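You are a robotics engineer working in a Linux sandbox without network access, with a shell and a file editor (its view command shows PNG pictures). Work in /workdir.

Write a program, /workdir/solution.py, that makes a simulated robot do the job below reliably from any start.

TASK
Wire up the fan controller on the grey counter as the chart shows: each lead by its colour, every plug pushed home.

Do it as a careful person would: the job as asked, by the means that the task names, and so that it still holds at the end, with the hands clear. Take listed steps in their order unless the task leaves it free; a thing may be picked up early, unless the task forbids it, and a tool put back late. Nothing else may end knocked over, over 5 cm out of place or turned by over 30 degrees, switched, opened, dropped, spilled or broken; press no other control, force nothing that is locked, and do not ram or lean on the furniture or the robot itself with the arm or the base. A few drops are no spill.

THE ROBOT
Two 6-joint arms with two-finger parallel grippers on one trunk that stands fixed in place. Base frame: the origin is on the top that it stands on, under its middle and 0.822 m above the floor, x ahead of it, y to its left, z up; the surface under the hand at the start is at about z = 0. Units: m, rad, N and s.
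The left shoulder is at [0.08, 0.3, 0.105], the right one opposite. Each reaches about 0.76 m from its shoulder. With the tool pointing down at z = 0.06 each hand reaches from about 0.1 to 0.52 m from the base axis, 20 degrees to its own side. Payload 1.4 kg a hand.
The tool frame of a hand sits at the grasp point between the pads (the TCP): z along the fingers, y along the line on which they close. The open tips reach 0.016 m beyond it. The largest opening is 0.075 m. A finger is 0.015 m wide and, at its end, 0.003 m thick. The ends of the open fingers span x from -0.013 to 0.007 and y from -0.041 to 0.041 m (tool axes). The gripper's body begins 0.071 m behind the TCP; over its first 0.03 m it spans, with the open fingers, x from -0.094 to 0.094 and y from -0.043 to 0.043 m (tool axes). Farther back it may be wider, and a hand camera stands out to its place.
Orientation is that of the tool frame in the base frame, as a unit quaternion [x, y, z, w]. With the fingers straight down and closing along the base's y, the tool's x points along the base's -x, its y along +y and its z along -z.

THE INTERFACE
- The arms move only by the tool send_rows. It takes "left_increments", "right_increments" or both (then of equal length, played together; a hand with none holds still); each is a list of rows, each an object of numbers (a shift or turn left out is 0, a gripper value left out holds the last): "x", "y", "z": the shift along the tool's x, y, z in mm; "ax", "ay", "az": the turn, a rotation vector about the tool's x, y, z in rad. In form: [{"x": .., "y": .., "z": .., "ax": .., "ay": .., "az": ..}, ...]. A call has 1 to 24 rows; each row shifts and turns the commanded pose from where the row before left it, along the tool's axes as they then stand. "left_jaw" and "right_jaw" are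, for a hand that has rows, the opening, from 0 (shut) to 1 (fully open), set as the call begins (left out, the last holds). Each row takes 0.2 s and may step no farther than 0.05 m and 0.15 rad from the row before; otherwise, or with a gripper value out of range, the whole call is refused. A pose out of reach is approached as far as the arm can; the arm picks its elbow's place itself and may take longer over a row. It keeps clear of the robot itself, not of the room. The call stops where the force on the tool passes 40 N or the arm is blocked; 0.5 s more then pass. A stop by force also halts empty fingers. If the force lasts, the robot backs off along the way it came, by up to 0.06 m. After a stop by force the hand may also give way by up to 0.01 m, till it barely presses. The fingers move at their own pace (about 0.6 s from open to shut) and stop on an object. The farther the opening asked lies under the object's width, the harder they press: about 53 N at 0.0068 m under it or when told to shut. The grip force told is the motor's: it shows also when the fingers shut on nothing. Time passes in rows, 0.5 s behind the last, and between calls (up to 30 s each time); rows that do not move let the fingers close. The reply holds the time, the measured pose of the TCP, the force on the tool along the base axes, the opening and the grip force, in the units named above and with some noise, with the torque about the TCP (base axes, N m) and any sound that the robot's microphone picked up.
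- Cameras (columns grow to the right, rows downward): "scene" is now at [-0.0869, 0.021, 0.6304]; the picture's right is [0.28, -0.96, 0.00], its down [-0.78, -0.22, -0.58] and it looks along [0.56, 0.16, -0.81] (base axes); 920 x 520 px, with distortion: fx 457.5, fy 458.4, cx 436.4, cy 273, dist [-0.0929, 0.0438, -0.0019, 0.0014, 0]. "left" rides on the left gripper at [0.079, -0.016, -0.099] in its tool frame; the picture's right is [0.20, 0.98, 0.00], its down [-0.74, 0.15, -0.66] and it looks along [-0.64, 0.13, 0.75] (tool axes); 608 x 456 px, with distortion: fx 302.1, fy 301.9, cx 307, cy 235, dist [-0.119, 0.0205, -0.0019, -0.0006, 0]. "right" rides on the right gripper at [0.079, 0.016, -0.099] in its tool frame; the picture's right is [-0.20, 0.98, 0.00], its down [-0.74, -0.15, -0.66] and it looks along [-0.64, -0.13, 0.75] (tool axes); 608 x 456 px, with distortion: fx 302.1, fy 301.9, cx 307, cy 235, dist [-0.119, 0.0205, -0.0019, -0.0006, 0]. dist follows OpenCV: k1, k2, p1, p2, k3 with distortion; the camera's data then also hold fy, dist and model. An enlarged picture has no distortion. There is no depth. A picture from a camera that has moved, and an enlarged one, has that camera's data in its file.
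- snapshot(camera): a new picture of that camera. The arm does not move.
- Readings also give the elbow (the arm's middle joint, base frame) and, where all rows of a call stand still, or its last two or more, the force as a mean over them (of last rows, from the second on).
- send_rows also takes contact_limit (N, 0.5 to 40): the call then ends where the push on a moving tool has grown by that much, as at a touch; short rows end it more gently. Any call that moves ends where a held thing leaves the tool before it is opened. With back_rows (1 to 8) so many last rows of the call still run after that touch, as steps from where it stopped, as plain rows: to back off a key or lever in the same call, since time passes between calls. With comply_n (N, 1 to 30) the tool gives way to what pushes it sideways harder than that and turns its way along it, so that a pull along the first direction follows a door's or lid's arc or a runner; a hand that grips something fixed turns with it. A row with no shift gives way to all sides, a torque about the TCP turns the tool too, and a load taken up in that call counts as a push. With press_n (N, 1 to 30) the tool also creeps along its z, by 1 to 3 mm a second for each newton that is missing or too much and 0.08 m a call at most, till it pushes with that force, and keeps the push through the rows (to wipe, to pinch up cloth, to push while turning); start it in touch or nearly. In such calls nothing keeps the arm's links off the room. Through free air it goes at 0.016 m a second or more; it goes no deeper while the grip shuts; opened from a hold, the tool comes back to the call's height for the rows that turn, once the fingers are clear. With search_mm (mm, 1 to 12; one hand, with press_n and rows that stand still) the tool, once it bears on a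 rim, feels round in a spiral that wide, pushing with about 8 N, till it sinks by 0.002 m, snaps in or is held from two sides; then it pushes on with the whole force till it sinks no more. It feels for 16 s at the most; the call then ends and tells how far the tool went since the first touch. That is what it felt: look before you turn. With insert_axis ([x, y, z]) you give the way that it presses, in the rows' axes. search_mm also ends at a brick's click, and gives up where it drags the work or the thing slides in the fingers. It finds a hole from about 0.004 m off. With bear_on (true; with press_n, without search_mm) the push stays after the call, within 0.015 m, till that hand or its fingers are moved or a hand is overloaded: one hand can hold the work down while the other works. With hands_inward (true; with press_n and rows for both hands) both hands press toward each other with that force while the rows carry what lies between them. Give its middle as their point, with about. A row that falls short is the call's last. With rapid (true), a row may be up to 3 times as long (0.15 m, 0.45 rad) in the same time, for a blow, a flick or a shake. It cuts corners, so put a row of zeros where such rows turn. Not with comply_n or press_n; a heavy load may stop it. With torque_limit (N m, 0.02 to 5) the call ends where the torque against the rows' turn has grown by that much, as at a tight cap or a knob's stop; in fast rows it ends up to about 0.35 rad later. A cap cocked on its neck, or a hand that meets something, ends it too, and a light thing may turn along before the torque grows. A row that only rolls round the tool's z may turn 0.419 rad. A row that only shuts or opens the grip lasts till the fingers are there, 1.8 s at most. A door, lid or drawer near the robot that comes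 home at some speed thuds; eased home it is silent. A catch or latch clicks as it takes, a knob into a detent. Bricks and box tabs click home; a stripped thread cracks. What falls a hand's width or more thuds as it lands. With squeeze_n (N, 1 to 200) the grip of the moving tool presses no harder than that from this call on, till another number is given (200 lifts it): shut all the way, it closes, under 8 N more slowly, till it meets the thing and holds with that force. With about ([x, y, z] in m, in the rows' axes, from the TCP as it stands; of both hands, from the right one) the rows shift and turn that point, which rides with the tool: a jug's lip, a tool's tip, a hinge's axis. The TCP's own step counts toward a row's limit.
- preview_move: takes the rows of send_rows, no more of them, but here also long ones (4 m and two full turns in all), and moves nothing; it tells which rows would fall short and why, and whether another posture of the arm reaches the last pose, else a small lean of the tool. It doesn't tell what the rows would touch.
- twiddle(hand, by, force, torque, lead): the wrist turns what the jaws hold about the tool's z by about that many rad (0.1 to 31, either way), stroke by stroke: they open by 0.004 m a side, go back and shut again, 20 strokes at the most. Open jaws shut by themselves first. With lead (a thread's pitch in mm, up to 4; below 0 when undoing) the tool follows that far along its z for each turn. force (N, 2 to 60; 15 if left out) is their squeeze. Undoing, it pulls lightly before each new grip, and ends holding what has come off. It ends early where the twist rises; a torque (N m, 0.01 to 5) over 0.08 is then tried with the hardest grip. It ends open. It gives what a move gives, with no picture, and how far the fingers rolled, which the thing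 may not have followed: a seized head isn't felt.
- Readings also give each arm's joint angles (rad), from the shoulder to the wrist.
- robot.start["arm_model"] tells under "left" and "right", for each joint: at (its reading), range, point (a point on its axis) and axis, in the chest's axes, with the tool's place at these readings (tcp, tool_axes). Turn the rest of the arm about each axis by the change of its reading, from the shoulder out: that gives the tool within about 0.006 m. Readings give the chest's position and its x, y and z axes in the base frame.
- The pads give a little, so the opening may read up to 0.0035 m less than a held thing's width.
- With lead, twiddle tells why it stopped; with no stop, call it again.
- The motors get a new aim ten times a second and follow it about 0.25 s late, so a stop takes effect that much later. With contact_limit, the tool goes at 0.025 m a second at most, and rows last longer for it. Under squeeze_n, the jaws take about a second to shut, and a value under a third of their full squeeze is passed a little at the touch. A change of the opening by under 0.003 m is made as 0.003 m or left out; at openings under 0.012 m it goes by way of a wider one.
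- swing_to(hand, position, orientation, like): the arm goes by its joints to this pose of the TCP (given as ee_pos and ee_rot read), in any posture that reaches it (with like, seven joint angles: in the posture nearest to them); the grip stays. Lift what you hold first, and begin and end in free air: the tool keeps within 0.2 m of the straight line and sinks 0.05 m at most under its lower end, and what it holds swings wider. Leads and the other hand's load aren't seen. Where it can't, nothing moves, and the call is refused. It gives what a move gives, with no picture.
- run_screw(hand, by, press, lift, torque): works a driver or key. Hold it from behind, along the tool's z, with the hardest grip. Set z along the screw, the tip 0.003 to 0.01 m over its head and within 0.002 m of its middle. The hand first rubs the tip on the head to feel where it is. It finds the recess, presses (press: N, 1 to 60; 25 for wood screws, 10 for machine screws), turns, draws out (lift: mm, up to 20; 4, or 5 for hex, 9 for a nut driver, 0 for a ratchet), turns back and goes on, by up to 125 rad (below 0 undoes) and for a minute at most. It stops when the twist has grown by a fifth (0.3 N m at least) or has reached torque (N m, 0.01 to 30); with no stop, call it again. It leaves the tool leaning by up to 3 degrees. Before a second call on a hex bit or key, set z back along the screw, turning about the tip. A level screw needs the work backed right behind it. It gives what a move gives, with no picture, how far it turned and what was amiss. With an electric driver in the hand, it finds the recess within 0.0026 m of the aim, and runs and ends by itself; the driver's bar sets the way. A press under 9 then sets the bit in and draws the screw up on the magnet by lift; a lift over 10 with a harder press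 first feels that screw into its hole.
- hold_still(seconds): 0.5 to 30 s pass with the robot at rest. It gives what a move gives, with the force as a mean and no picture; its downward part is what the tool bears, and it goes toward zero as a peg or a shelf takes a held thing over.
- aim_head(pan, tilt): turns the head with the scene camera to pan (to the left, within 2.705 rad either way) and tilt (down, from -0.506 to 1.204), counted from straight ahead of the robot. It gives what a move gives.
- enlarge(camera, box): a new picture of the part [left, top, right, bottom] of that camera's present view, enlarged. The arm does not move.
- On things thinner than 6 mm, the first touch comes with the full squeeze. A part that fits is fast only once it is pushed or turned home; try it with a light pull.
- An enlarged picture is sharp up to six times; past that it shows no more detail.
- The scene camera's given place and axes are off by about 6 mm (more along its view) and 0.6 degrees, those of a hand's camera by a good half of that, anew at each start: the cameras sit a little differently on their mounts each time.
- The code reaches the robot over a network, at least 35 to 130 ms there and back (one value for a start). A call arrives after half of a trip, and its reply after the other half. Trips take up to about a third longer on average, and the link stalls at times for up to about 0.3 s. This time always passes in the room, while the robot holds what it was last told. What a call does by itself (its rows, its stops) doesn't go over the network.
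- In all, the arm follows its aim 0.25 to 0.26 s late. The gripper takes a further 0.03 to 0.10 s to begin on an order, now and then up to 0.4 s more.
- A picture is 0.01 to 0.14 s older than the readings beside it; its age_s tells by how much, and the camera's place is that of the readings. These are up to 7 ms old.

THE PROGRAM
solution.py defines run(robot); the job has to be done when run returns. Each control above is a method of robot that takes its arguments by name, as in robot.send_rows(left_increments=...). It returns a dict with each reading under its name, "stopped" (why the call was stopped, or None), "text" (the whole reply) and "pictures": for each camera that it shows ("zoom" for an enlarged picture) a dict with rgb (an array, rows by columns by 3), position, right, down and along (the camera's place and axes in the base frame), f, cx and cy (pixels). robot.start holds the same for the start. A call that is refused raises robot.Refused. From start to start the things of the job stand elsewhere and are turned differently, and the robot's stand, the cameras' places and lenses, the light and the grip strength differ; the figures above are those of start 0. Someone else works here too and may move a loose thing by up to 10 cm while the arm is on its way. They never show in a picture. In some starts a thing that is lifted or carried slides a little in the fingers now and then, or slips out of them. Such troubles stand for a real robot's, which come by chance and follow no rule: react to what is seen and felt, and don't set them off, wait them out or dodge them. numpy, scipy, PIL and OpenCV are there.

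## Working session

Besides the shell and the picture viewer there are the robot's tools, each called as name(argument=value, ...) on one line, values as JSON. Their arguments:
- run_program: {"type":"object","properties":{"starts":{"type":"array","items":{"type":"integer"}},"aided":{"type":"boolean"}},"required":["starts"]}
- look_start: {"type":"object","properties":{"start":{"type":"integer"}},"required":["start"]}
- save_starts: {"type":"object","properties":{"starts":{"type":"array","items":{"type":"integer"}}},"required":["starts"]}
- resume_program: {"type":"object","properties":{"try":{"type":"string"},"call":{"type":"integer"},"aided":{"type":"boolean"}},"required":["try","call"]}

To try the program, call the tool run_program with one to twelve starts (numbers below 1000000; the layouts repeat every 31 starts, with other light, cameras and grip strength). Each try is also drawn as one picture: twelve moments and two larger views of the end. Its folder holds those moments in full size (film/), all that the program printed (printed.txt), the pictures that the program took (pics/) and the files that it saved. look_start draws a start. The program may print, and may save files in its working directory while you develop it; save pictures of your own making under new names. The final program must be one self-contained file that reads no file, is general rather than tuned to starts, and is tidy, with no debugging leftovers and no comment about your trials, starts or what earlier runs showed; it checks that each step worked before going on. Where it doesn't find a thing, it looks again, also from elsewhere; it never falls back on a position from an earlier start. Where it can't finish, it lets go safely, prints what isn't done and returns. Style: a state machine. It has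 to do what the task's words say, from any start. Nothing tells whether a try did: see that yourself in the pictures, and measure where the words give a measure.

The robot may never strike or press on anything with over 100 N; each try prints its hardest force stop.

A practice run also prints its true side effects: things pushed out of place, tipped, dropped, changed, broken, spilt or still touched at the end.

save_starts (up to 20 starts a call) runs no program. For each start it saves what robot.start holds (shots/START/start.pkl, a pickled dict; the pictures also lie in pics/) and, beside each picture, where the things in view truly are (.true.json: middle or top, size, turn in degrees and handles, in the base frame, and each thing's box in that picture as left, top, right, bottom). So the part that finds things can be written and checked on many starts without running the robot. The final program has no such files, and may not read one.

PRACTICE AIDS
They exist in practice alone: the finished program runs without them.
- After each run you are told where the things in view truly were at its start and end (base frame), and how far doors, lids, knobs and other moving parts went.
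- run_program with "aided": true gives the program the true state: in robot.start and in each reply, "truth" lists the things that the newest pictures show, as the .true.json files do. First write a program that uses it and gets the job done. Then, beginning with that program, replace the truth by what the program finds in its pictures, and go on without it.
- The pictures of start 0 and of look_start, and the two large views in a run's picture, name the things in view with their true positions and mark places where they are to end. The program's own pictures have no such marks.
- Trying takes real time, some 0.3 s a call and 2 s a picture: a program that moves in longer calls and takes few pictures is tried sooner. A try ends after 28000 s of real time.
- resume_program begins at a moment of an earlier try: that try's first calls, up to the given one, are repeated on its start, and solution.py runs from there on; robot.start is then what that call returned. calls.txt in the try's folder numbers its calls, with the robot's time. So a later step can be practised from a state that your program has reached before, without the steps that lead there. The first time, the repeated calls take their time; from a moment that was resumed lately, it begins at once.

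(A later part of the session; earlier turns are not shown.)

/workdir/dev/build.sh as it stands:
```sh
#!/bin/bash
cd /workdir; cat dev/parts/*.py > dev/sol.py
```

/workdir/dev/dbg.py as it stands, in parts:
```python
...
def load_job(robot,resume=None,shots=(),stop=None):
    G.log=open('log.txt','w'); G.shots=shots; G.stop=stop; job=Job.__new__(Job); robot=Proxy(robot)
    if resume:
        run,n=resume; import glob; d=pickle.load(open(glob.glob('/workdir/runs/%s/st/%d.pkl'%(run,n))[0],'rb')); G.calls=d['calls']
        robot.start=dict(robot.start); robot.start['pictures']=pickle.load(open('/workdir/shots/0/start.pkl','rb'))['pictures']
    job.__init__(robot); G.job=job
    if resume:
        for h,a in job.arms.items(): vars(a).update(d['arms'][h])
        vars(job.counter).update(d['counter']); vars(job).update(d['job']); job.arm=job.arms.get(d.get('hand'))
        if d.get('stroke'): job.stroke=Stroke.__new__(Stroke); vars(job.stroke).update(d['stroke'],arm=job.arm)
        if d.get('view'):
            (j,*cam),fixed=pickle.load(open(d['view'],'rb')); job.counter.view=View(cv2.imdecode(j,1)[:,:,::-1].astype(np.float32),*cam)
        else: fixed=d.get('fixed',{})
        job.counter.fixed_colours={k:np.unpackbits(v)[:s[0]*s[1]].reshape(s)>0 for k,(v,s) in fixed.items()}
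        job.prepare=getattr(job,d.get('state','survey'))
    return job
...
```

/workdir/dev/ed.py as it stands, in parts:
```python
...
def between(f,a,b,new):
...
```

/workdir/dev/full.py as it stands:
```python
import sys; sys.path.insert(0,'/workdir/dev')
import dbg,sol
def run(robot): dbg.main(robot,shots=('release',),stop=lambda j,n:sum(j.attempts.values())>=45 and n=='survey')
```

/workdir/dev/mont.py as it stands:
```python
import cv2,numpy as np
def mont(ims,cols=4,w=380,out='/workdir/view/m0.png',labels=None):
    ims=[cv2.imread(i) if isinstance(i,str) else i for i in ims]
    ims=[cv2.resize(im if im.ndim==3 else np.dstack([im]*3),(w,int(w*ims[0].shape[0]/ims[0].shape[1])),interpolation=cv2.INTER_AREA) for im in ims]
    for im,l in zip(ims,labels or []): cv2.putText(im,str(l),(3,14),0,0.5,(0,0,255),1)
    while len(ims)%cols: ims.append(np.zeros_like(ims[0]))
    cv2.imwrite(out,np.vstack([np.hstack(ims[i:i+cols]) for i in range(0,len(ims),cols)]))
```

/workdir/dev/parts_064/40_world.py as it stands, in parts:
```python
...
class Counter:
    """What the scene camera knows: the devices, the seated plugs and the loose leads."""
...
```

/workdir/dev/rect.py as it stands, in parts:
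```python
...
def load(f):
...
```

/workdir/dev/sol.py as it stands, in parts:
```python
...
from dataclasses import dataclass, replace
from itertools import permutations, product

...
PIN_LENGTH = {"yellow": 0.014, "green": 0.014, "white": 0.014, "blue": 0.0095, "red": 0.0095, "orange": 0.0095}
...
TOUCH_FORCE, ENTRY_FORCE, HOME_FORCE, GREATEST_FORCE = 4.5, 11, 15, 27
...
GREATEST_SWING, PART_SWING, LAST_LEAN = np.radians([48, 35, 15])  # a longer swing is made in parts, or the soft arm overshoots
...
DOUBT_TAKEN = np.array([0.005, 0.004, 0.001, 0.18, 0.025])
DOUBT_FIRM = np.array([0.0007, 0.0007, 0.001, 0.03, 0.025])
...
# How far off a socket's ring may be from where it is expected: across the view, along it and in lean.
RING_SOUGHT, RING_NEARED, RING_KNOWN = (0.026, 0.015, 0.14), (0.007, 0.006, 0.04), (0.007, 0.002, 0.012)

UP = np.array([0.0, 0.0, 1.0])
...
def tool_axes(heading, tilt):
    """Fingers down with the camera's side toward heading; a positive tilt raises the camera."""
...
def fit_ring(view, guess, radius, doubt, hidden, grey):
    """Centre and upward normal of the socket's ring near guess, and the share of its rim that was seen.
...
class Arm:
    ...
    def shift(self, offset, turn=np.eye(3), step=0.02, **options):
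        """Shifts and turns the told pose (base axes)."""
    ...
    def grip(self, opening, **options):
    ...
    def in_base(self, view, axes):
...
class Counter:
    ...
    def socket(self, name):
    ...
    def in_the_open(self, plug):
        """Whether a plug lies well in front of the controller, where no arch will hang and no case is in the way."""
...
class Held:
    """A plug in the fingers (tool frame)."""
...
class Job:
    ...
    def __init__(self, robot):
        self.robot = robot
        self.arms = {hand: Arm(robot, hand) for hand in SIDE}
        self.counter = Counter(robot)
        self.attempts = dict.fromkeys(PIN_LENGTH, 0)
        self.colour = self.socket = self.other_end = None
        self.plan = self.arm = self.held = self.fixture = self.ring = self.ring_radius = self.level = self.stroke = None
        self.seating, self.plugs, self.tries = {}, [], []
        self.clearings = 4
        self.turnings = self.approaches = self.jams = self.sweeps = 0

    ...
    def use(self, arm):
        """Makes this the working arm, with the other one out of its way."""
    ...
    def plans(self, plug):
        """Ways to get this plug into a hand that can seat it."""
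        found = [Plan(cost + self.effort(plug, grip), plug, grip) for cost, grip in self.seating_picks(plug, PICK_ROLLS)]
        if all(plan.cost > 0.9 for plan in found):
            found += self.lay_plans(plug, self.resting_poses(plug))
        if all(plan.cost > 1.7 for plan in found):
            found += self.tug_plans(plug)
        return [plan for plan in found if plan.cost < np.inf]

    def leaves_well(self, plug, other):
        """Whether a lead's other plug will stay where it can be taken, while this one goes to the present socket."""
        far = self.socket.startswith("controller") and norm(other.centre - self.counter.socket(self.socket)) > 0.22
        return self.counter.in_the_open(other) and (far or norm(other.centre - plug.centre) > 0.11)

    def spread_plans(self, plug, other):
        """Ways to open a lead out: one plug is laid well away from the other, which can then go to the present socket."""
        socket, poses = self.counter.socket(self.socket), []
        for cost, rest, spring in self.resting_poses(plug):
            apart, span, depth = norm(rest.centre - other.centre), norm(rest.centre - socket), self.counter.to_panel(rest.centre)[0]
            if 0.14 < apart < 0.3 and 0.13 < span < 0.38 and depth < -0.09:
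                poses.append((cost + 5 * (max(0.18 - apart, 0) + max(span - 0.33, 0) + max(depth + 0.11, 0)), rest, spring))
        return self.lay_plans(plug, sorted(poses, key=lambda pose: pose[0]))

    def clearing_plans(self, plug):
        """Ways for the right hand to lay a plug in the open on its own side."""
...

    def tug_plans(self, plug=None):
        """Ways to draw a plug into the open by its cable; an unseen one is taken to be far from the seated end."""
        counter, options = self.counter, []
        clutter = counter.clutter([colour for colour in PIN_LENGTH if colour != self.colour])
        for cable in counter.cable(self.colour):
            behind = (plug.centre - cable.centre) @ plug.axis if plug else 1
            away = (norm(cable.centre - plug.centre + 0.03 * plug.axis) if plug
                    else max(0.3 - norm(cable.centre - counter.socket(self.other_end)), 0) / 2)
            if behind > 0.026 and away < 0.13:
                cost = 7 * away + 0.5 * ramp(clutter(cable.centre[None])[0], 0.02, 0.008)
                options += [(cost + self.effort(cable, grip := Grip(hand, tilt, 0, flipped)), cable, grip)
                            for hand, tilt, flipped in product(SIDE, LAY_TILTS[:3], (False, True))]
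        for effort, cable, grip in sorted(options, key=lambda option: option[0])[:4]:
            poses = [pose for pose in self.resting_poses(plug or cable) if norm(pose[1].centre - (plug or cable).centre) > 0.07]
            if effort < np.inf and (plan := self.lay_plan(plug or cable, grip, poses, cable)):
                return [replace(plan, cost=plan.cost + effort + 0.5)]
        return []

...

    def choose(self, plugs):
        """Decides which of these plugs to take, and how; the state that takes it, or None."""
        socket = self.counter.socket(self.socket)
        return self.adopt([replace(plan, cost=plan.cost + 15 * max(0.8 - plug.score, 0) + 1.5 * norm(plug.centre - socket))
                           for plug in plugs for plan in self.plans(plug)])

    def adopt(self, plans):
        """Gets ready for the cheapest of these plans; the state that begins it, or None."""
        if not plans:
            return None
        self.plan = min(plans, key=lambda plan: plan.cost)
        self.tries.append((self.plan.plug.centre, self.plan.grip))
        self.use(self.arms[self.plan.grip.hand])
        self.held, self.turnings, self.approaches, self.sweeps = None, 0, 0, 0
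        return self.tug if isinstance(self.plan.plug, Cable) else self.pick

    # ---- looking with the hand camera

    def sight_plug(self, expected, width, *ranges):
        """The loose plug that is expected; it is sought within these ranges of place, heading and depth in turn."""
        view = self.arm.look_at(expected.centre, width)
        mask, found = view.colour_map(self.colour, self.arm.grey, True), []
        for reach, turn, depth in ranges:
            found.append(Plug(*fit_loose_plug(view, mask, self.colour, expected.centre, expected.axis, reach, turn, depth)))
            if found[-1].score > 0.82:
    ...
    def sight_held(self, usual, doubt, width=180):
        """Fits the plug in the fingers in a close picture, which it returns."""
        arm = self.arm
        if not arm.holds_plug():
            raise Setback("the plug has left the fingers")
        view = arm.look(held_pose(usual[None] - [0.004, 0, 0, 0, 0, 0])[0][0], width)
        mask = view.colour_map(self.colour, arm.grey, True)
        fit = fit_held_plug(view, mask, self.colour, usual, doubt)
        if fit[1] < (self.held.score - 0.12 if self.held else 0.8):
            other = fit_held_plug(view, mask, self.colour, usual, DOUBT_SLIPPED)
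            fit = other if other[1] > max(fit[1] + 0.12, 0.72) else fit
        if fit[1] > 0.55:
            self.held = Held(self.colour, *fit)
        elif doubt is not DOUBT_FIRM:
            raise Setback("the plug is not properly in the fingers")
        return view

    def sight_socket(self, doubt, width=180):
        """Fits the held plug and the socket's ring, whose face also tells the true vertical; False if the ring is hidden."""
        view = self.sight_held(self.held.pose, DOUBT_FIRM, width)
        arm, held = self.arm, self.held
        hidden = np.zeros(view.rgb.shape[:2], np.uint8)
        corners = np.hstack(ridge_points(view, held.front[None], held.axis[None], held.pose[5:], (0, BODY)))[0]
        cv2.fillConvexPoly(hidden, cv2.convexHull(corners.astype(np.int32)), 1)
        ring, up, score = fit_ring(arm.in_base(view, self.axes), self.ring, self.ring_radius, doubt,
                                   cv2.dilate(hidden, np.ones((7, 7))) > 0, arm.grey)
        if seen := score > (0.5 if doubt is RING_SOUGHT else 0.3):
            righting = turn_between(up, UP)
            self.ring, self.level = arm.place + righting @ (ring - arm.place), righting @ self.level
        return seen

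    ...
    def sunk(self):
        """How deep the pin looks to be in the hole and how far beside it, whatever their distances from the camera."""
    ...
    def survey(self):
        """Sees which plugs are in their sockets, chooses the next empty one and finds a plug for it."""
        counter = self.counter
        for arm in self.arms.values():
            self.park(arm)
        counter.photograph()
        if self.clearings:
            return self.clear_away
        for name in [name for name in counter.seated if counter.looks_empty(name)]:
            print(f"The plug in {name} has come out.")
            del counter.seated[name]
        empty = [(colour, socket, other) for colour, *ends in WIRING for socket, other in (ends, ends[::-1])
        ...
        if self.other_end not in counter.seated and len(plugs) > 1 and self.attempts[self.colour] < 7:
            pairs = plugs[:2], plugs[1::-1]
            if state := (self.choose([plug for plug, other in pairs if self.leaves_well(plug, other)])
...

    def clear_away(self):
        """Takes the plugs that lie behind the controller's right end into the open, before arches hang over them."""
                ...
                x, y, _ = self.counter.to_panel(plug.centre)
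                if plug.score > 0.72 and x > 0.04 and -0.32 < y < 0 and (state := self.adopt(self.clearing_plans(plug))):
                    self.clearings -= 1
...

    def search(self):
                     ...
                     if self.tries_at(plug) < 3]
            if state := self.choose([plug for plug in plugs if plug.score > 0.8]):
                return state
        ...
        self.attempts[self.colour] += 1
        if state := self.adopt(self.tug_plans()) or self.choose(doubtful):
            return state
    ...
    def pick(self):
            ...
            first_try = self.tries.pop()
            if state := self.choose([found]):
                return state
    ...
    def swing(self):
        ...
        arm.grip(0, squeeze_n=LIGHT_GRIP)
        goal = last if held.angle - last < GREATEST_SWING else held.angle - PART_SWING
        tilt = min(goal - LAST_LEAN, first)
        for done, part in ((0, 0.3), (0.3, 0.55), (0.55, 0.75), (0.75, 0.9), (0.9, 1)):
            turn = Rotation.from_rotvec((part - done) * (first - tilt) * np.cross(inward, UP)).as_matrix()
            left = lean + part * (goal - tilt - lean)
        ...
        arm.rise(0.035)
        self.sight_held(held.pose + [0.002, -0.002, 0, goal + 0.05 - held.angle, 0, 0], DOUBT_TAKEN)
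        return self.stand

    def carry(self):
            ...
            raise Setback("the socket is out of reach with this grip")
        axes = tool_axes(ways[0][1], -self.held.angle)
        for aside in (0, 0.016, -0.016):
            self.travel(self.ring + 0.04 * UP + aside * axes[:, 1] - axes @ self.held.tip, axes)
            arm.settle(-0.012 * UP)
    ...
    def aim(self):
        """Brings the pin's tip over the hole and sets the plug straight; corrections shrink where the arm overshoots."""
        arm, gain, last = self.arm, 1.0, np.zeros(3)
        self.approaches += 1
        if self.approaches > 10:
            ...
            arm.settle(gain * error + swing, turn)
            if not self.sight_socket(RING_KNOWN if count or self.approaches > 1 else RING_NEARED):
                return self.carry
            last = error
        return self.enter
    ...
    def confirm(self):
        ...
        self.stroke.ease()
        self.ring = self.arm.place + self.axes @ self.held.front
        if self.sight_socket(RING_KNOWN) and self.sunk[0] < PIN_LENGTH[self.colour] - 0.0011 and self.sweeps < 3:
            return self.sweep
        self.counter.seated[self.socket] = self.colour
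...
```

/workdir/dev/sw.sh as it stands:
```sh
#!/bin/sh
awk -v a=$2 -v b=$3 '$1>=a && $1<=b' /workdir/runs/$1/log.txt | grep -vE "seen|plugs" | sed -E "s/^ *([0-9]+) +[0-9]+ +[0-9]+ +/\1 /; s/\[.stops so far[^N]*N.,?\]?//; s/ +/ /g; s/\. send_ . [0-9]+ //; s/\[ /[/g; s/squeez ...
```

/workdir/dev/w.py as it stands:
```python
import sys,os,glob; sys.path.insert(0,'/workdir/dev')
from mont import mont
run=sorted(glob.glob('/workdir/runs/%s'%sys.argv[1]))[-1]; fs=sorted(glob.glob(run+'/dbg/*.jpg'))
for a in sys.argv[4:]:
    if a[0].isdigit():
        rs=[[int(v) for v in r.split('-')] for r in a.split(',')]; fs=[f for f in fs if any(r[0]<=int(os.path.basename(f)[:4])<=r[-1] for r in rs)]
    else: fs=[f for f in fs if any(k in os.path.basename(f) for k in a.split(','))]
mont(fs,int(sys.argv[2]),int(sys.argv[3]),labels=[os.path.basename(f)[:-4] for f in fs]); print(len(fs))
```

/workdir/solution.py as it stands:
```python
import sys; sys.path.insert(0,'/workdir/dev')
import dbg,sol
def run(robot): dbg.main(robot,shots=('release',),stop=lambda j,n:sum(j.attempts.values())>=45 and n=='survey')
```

View /workdir/view/m0.png

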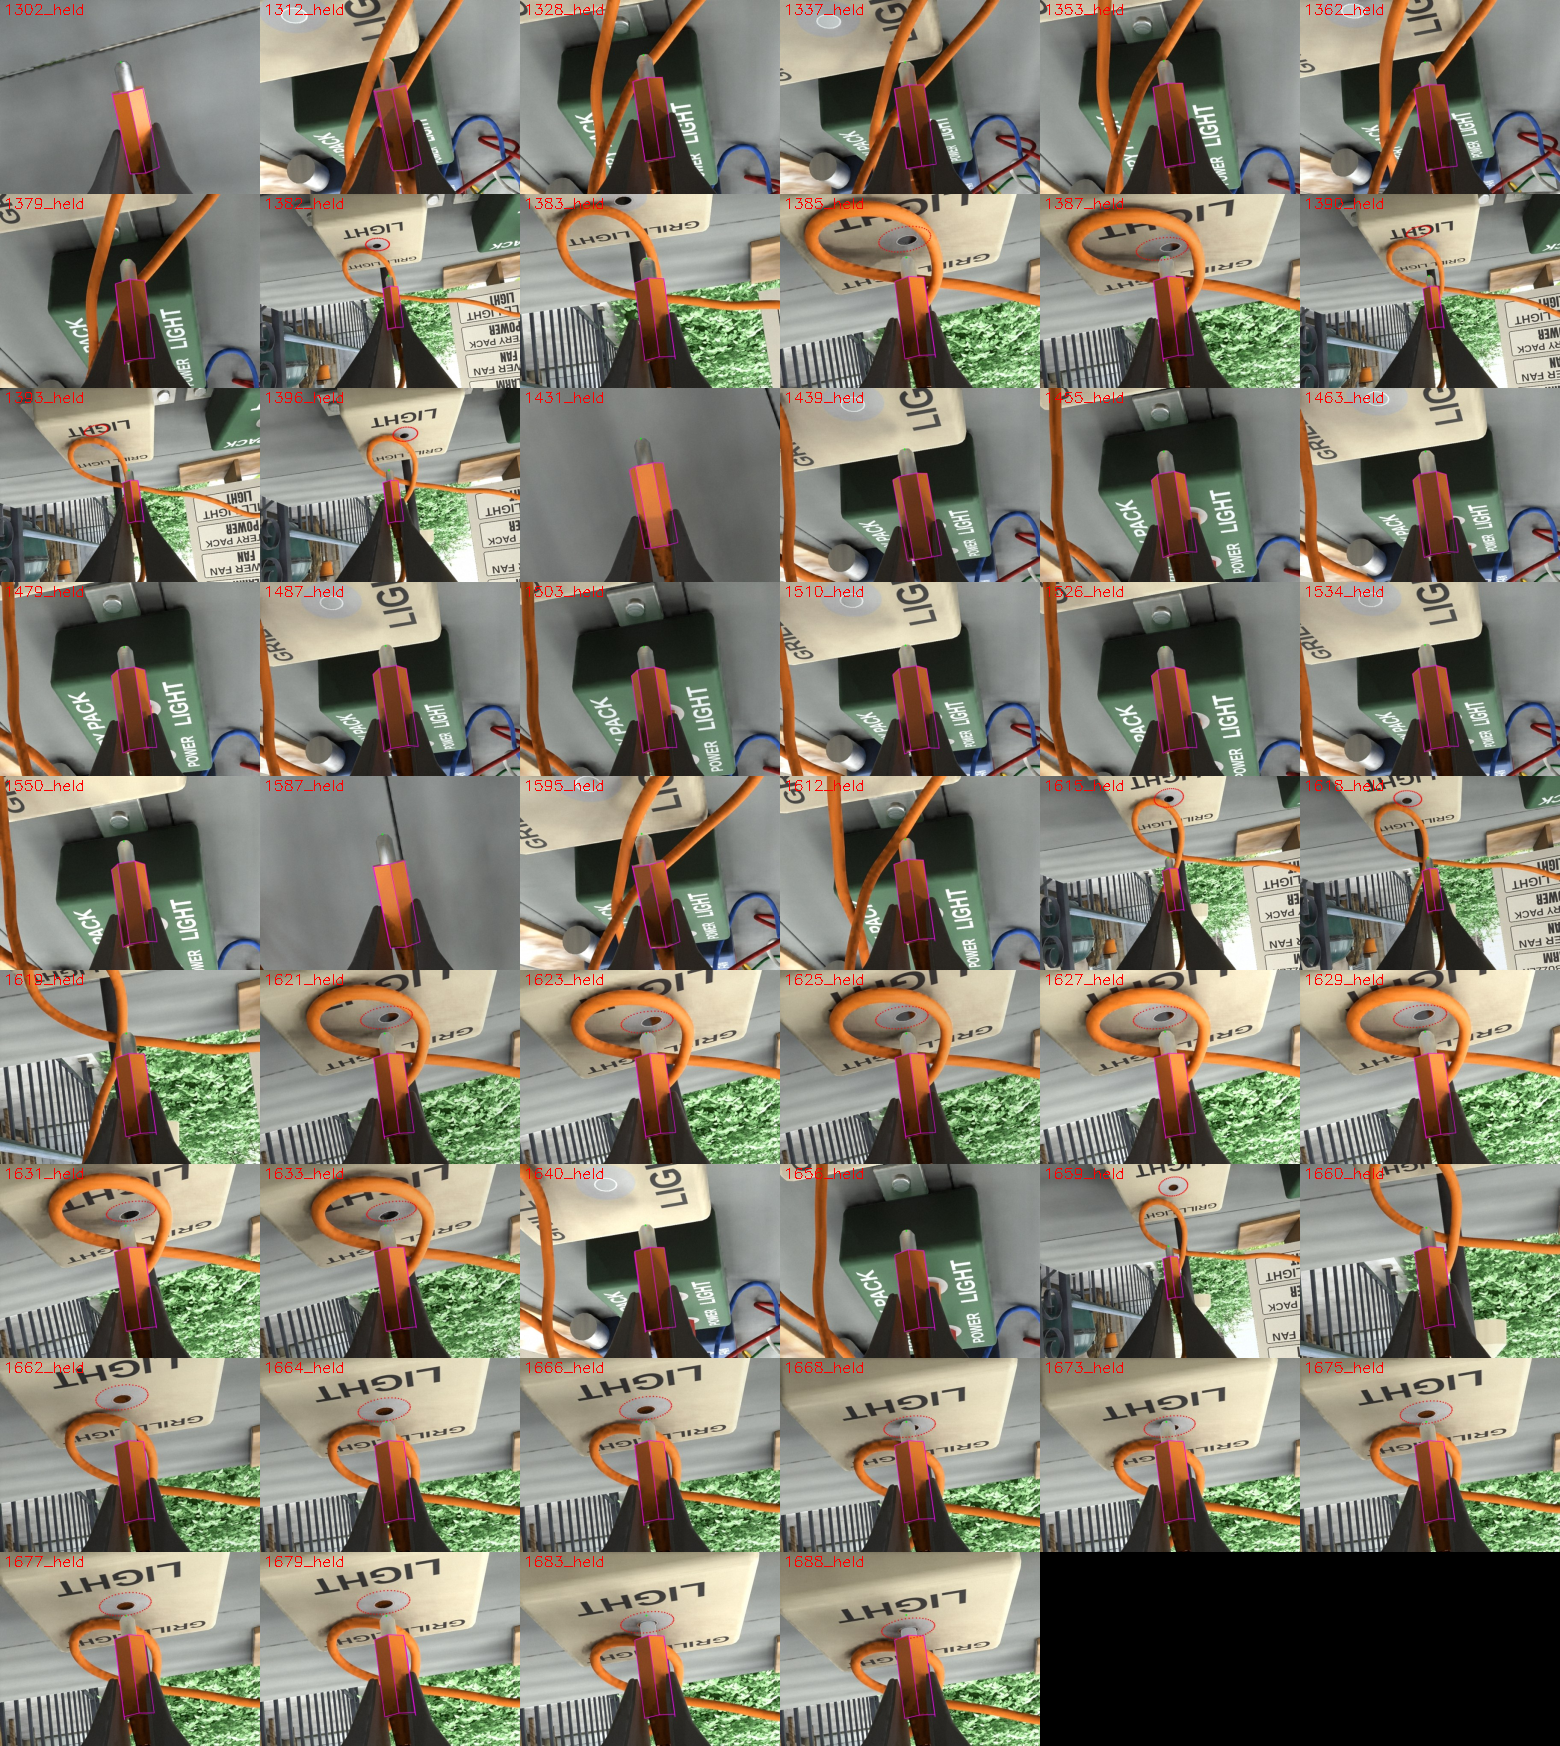

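```bash
cd /workdir && sh dev/sw.sh 065_start97 292 350 | cut -c1-110; python dev/w.py 065_start97 6 260 278-600 held,scene
```

```text
292 p [234 -33. 63] F [0. -0 -0] w 10 
293 held 1.02 [19 -6. 0] [61 0 13]
293 == stand red battery POWER left
294 p [384 195 107. ] F [0 -0 0] w 10 
295 p [398 193 93] F [-0 -0 0] w 10 
296 p [398 193 90] F [-1 1. 0] w 10 
297 p [398 192 85] F [0 0 0] w 10 
298 p [398 193 82] F [-0 0 1. ] w 10 
299 p [398. 193 78] F [0. 0 0] w 10 
300 p [398 193 76] F [-3 -0 11] w 10 
301 p [400 192 83] F [-0 0 -1] w 10 
302 held 0.94 [19 -5 0] [60 0 15. ]
303 p [429 195. 87] F [-2. 1 -0] w 10 
304 p [426 193 64] F [0 0 0] w 10 
304 == swing red battery POWER left
305 p [421 192 62] F [1 -0 0] w 10 
306 p [420 191 67] F [3 -0 -0] w 10 
307 p [421 192 67] F [-0 0 -0] w 10 
308 {'sq': 6, j: 0.0} p [421 192 67] F [1. 0 -0] w 10 
309 p [423 191. 69] F [0. -0 -0] w 10  [-0,2]
310 p [424. 190 71] F [0 0 -0] w 10  [5,1]
311 p [423 190 73] F [1. 0 -0] w 10  [10,-0]
312 p [422 190 72] F [3 0 0] w 10  [15,-1]
313 p [420 190 72] F [4 0. 0] w 10  [19,-2]
314 {'sq': 200, j: 0.0} p [420 190 72] F [4 0 -0] w 10 
315 p [423 192 70] F [1 -0 -0] w 10 
316 p [411 193 99] F [0 0 -1. ] w 10 
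317 held 0.99 [19 -6 0] [54 0 14]
317 == stand red battery POWER left
318 p [384 195 105] F [-0 -0 -0] w 10 
319 p [392 192 97] F [0 0 -1. ] w 10 
320 p [391 192 93] F [-1. 0 0] w 10 
321 p [391 193 88] F [0. 0 1] w 10 
322 p [391 193 85] F [-0 0 -0] w 10 
323 p [391 193 82] F [0 0 -0] w 10 
324 p [392 193 78] F [-0 0 0] w 10 
325 p [392 194. 77. ] F [-4 -1. 13] w 10 
326 p [395 192 84] F [0 0 -0] w 10 
327 held 0.97 [20. -5 0] [54 0 15. ]
328 p [424 192 88] F [-0 0 -0] w 10 
329 p [423 194 66] F [-1 -0 -0] w 10 
329 == swing red battery POWER left
330 p [418 193 64] F [2 -0 0] w 10 
331 p [417 193. 68] F [4. -0 -0] w 10 
332 p [418 193 67] F [-1 0 0] w 10 
333 {'sq': 6, j: 0.0} p [418 193 66] F [0 0. -0] w 10 
334 p [420 192 70] F [-1. 0 -0] w 10  [-0,2]
335 p [421 192 71] F [0 0 -1. ] w 10  [4.,1]
336 p [421 192 72] F [1 0 -1] w 10  [8,0]
337 p [420 192 72] F [1 -0 0] w 10  [12,-0]
338 p [419 192 72] F [3. 0 0] w 10  [15,-0]
339 {'sq': 200, j: 0.0} p [420. 192 72] F [2 0. -0] w 10 
340 p [423. 193 70] F [1 0 -1] w 10 
341 p [414 194 99] F [1. -0 -0] w 10 
342 held 0.97 [20 -6. 0] [51 0 14]
342 == stand red battery POWER left
343 p [381 196 105] F [-0 -0 -0] w 10 
344 p [390. 192 96] F [0 -0 -0] w 10 
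345 p [390 192 93] F [-0 1. 0] w 10 
346 p [390 192 89] F [0 -0 0] w 10 
347 p [390. 193 85] F [-0 -0 0] w 10 
348 p [390. 193 83] F [0 -0 1. ] w 10 
349 p [389 193. 78] F [-1 0 2] w 10 
350 p [390. 194 77] F [-4 -0 13] w 10 
22
```

View /workdir/view/m0.png

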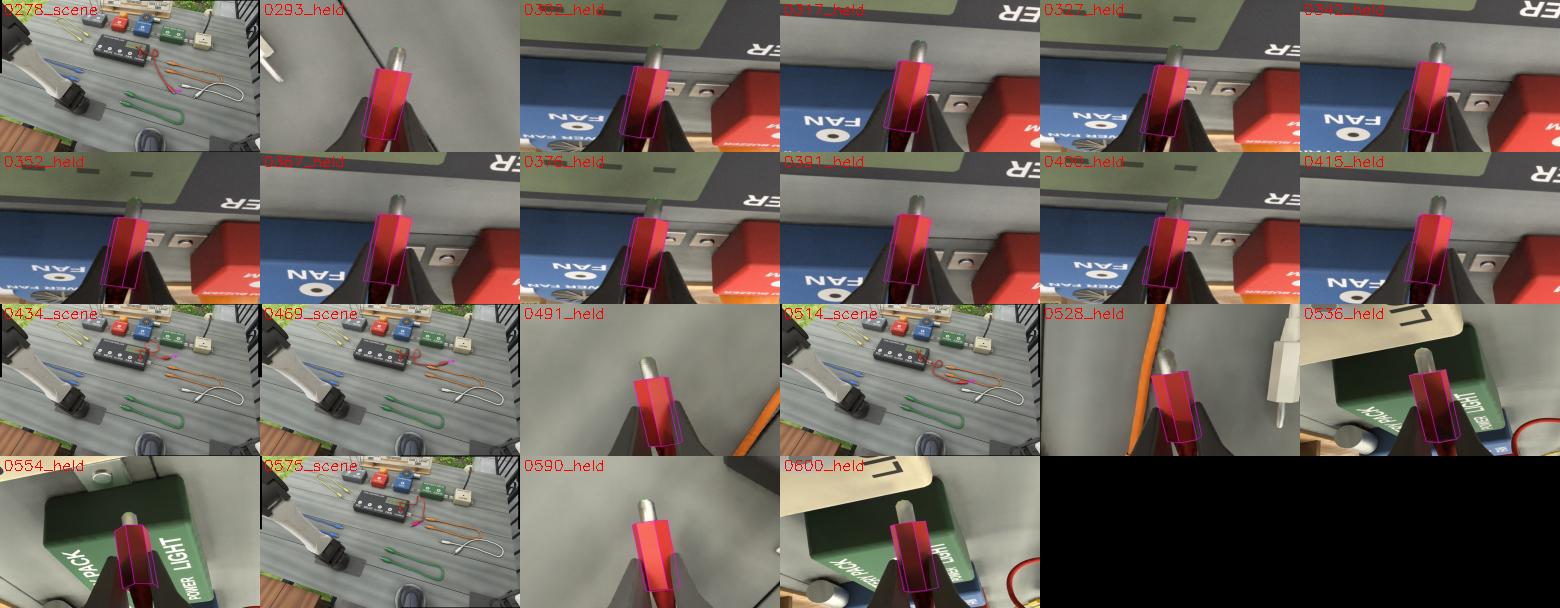

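```bash
cd /workdir && for r in 058_start94 058_start95 058_start97 058_start113 058_start115 058_start119 065_start97 065_start113 065_start115 065_start124; do echo $r $(tail -1 runs/$r/log.txt | cut -c1-15) $(stat -c %y runs/$r/log.txt | cut -c12-19) $(ls -tr --time-style=full-iso -l runs/$r/st | sed -n 2p | awk '{print substr($7,1,8)}'); done; nproc; python - <<'E'
import re,collections
T=collections.Counter();N=collections.Counter();S=collections.Counter();p=None
for l in open('runs/065_start124/log.txt'):
    w=l.split()
    if not w[0].isdigit(): continue
    c,s,t=int(w[0]),float(w[1]),float(w[2]); k=w[3] if w[3]!='==' else 'state '+w[4]
    if p: T[k]+=t-p[2]; S[k]+=s-p[1]; N[k]+=1
    p=c,s,t
for k,v in T.most_common(8): print(k,N[k],v,S[k])
E
```

```text
058_start94 1683 2292 1783 12:39:12 12:09:41
058_start95 1517 1992 1561 12:35:19 12:09:32
058_start97 1732 2289 1762 12:38:42 12:09:32
058_start113 1981 3028 2381 12:49:01 12:09:32
058_start115 1701 2462 1796 12:39:26 12:09:43
058_start119 1318 1748 1364 12:32:03 12:09:32
065_start97 1793 2361 2204 14:45:51 14:09:24
065_start113 1675 2358 2241 14:46:28 14:09:24
065_start115 1821 2668 2424 14:49:32 14:09:25
065_start124 1703 2266 2397 14:49:04 14:09:24
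2
. 1317 1913.0 2265.0
plugs 27 182.0 0.0
held 205 180.0 0.0
seen 73 65.0 0.0
state clear_away 3 13.0 0.0
state survey 25 12.0 0.0
ring 116 11.0 0.0
state pick 24 8.0 0.0
```

```bash
cd /workdir && sed -n '/^  2[0-9] /p' runs/065_start97/log.txt | cut -c1-260 | tail -8; for s in 97 113 115 124; do awk '/== carry/{c=$7;f=1} f&&/ ring /{printf "%s:%s ",substr(c,1,3),$5;f=0}' runs/065_start$s/log.txt; echo; done; grep -A8 "== confirm yellow controller" runs/065_start113/log.txt | grep held | cut -c1-90
```

```text
  23   28   36   seen (1.01, [446, -19, 8], 88, 0) rise -1 moved [55.1  7.   1.5]
  24   60   84      . send_ r 9 {'contact_limit': 15, 'right_jaw': 0.267} p [429.1 -20.2  59.6] F [-2.2 -1.2 -0.8] w 19.9 ['right hand out of reach, approached as far as the arm can: row 5 (row 5: joint 4 at its end (1 is at the shoulder); short by 0.01 m and 
  24   60   84 !! Setback the hand cannot get to the lead
  24   60   84 == recover white controller ALARM right
  25   61   85      . send_ r 4 {'squeeze_n': 200, 'right_jaw': 0.267} p [428.3 -21.1  59.3] F [1.3 0.4 1.5] w 19.9 
  26   63   85      . send_ r 5  p [426.9 -23.3  95.1] F [2.1 2.4 0.4] w 19.9 
  26   63   85 == survey white controller ALARM right
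  27   68   87      . send_ r 23  p [ 217.8 -498.6  252.2] F [0.9 0.8 0.9] w 19.9 
con:0.91 bat:0.79 con:0.85 blo:0.92 con:0.92 buz:0.68 con:0.92 hub:0.91 con:0.92 hub:0.92 bat:0.92 gri:0.65 
con:0.61 bat:0.92 con:0.91 blo:0.83 con:0.92 buz:0.91 con:0.91 hub:0.90 con:0.69 con:0.57 con:0.63 con:0.60 con:0.63 hub:0.91 bat:0.92 gri:0.89 
con:0.91 con:0.92 blo:0.92 con:0.92 buz:0.92 con:0.91 hub:0.91 con:0.91 hub:0.91 bat:0.91 gri:0.82 
con:0.92 bat:0.92 con:0.91 blo:0.91 con:0.91 buz:0.91 con:0.91 hub:0.91 con:0.91 hub:0.91 bat:0.91 gri:0.55 gri:0.40 gri:0.46 gri:0.77 
1220 1724 1637   held 0.39 [25.1 -5.1  0. ] [18.7 -0.1 -7. ]
1220 1724 1638   held 0.64 [24.9 -5.7  0.2] [ 4.9  2.1 -5.3]
1334 1876 1793   held 0.40 [22.5 -5.9  0. ] [ 18.1   0.4 -27.2]
1334 1876 1794   held 0.61 [21.6 -5.7  0.4] [  8.9   0.8 -25.6]
1369 1933 1849   held 0.48 [21.  -4.4 -0.1] [ 39.8  -0.3 -28.2]
1369 1933 1850   held 0.65 [16.9 -2.2  0.2] [13.  -0.9 25.8]
1406 1996 1914   held 0.45 [21.  -5.1 -0. ] [ 37.7  -0.  -27.5]
1406 1996 1915   held 0.68 [17.4 -6.2  0.2] [ 24.8   1.2 -26.9]
```

```bash
cd /workdir && python - <<'E'
import sys; sys.path.insert(0,'dev'); from ed import *
# planner retention
between(J,'''    def choose(self, plugs):''','''    # ---- looking with the hand camera''','''    def choose(self, planner, plugs):
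        """Gets ready for the cheapest plan that the planner has for these plugs; the state that begins it, or None."""
        options = [(plan.cost + (15 * max(0.8 - plug.score, 0) if plug else 0), plan) for plug in plugs for plan in planner(plug)]
        if not options:
            return None
        self.planner, self.plan = planner, min(options, key=lambda option: option[0])[1]
        self.tries.append((self.plan.plug.centre, self.plan.grip))
        self.use(self.arms[self.plan.grip.hand])
        self.held, self.turnings, self.stalls, self.approaches, self.sweeps = None, 0, 0, 0, 0
        return self.tug if isinstance(self.plan.plug, Cable) else self.pick

''')
sub(J,'''        return [plan for plan in found if plan.cost < np.inf]
''','''        haul = 1.5 * norm(plug.centre - self.counter.socket(self.socket))
        return [replace(plan, cost=plan.cost + haul) for plan in found if plan.cost < np.inf]
''')
between(J,'''    def leaves_well(''','''        socket, poses = self.counter.socket(self.socket), []''','''    def twin(self, plug):
        """The other plug of a lead that is loose at both ends."""
        return max(self.plugs[:2], key=lambda other: norm(other.centre - plug.centre))

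    def leaves_well(self, plug):
        """Whether a lead's other plug will stay where it can be taken, while this one goes to the present socket."""
        other = self.twin(plug)
        far = self.socket.startswith("controller") and norm(other.centre - self.counter.socket(self.socket)) > 0.22
        return self.counter.in_the_open(other) and (far or norm(other.centre - plug.centre) > 0.11)

    def spread_plans(self, plug):
        """Ways to open a lead out: one plug is laid well away from the other, which can then go to the present socket."""
''')
sub(J,"socket, poses = self.counter.socket(self.socket), []","socket, other, poses = self.counter.socket(self.socket), self.twin(plug), []")
between(J,'''            pairs = plugs[:2], plugs[1::-1]''','''    def clear_away(''','''            if state := self.choose(self.plans, filter(self.leaves_well, plugs[:2])) or self.choose(self.spread_plans, plugs[:2]):
                return state
        return self.choose(self.plans, plugs) or self.search

''')
sub(J,"(state := self.adopt(self.clearing_plans(plug)))","(state := self.choose(self.clearing_plans, [plug]))")
sub(J,"self.choose([plug for plug in plugs if plug.score > 0.8])","self.choose(self.plans, [plug for plug in plugs if plug.score > 0.8])")
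sub(J,"self.adopt(self.tug_plans()) or self.choose(doubtful)","self.choose(self.tug_plans, [None]) or self.choose(self.plans, doubtful)")
sub(J,"self.choose([found])","self.choose(self.planner, [found])")
sub(J,"def tug_plans(self, plug=None):","def tug_plans(self, plug):")
sub(J,"self.plan = self.arm = self.held = self.fixture = self.ring = self.ring_radius = self.level = self.stroke = None",
 "self.planner = self.plan = self.arm = self.held = self.fixture = None\n        self.ring = self.ring_radius = self.level = self.stroke = None")
sub(J,"self.turnings = self.approaches = self.jams = self.sweeps = 0","self.turnings = self.stalls = self.approaches = self.jams = self.sweeps = 0")
# stalls
sub(J,'''        goal = last if held.angle - last < GREATEST_SWING else held.angle - PART_SWING
''','''        goal = (last if held.angle - last < GREATEST_SWING else held.angle - PART_SWING) - 0.07 * self.stalls
''')
sub(J,'''        for done, part in ((0, 0.3), (0.3, 0.55), (0.55, 0.75), (0.75, 0.9), (0.9, 1)):
''','''        for done, part in pairwise([0, 0.3, 0.55, 0.75, 0.9, 1] + [1] * self.stalls):
''')
sub(H,"from itertools import permutations, product","from itertools import pairwise, permutations, product")
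sub(J,'''goal + 0.05 - held.angle, 0, 0], DOUBT_TAKEN)
''','''goal + 0.05 - held.angle, 0, 0], DOUBT_TAKEN)
        self.stalls += held.angle - self.held.angle < 0.14
''')
# held fit acceptance
sub(J,'''        if fit[1] > 0.55:
            self.held = Held(self.colour, *fit)
''','''        if fit[1] > max(0.55, self.held.score - 0.3 if doubt is DOUBT_FIRM else 0):
            self.held = Held(self.colour, *fit)
''')
sub(J,'''        self.ring = self.arm.place + self.axes @ self.held.front
        if self.sight_socket(RING_KNOWN) and self.sunk[0] < PIN_LENGTH[self.colour] - 0.0011 and self.sweeps < 3:
''','''        self.ring, before = self.arm.place + self.axes @ self.held.front, self.held
        seen = self.sight_socket(RING_KNOWN) and self.held is not before and self.held.score > before.score - 0.2
        if seen and self.sunk[0] < PIN_LENGTH[self.colour] - 0.0011 and self.sweeps < 3:
''')
# ring refit
between(J,'''        ring, up, score = fit_ring(''','''        if seen := score >''','''        view, hidden = arm.in_base(view, self.axes), cv2.dilate(hidden, np.ones((7, 7))) > 0
        fit = fit_ring(view, self.ring, self.ring_radius, doubt, hidden, arm.grey)
        if fit[2] < 0.55 and doubt is not RING_SOUGHT and self.depth < -0.002:
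            other = fit_ring(view, self.ring, self.ring_radius, RING_ASTRAY, hidden, arm.grey)
            fit = other if other[2] > max(fit[2] + 0.15, 0.5) else fit
        ring, up, score = fit
''')
sub(H,"RING_SOUGHT, RING_NEARED, RING_KNOWN = (0.026, 0.015, 0.14), (0.007, 0.006, 0.04), (0.007, 0.002, 0.012)",
"RING_SOUGHT, RING_ASTRAY = (0.026, 0.015, 0.14), (0.009, 0.015, 0.14)\nRING_NEARED, RING_KNOWN = (0.007, 0.006, 0.04), (0.007, 0.002, 0.012)")
# other headings when the socket is hidden
sub(J,'''        axes = tool_axes(ways[0][1], -self.held.angle)
        for aside in (0, 0.016, -0.016):
''','''        for aside, turn in ((0, 0), (0.016, 0), (-0.016, 0), (0, 0.5), (0, -0.5)):
            heading = min((heading for _, heading, _ in ways), key=lambda heading: abs(heading - ways[0][1] - turn))
            axes = tool_axes(heading, -self.held.angle)
''')
# aim: contact guard
sub(J,'''        arm, gain, last = self.arm, 1.0, np.zeros(3)
''','''        arm, gain, last, resting = self.arm, 1.0, np.zeros(3), self.arm.force[2]
''')
sub(J,'''            if not self.sight_socket(RING_KNOWN if count or self.approaches > 1 else RING_NEARED):
                return self.carry
''','''            if arm.force[2] - resting > ENTRY_FORCE:
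                arm.shift(0.012 * UP, step=0.004, rest=1)
                self.sight_held(self.held.pose, DOUBT_TAKEN)
                return self.carry
            if not self.sight_socket(RING_KNOWN if count or self.approaches > 1 else RING_NEARED):
                return self.carry
''')
sub(D,"job.prepare=getattr(job,d.get('state','survey'))","job.prepare=getattr(job,d.get('state','survey')); job.planner=job.plans")
E
sh dev/build.sh; python -c "
import sys; sys.path.insert(0,'dev'); import sol; print(sys.version)"; grep -n "adopt\|choose" dev/sol.py
```

```text
3.13.15 (main, Aug  5 2026, 12:25:43) [GCC 15.3.0]
1417:    def choose(self, planner, plugs):
1533:        """Sees which plugs are in their sockets, chooses the next empty one and finds a plug for it."""
1552:            if state := self.choose(self.plans, filter(self.leaves_well, plugs[:2])) or self.choose(self.spread_plans, plugs[:2]):
1554:        return self.choose(self.plans, plugs) or self.search
1561:                if plug.score > 0.72 and x > 0.04 and -0.32 < y < 0 and (state := self.choose(self.clearing_plans, [plug])):
1582:            if state := self.choose(self.plans, [plug for plug in plugs if plug.score > 0.8]):
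1586:        if state := self.choose(self.tug_plans, [None]) or self.choose(self.plans, doubtful):
1602:            if state := self.choose(self.planner, [found]):
```

```bash
cd /workdir && python - <<'E'
import sys; sys.path.insert(0,'dev'); from ed import *
sub(J,'''        return self.counter.in_the_open(other) and (far or norm(other.centre - plug.centre) > 0.11)
''','''        clinging = self.planner == self.spread_plans
        return self.counter.in_the_open(other) and (far and not clinging or norm(other.centre - plug.centre) > 0.11)
''')
import json,glob,numpy as np
for s in range(31):
    f=glob.glob('shots/%d/pics/*scene*.true.json'%s)
    if not f: print(s,'none'); continue
    d=json.load(open(f[0]))['things']; out=[]
    for t in d:
        if t['name'].endswith('lead'):
            c=np.array(t['corners'])[:,:2]; e=sorted([np.linalg.norm(c[0]-c[1]),np.linalg.norm(c[1]-c[2])])
            if e[1]<0.185 or e[0]>0.075 or t['top_z']>0.0085: out.append('%s %dx%d z%d'%(t['name'][:3],e[1]*1000,e[0]*1000,t['top_z']*1000))
    if out: print(s,out)
E
sh dev/build.sh
```

```text
5 ['ora 181x44 z11']
15 ['ora 196x42 z9']
17 ['red 166x43 z6', 'ora 183x44 z7']
22 ['red 111x89 z21']
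25 ['gre 194x21 z10', 'ora 184x50 z13']
```

```bash
cd /workdir && cp -r dev/parts dev/parts_066 && cp dev/full.py solution.py
```

```text
(no output)
```

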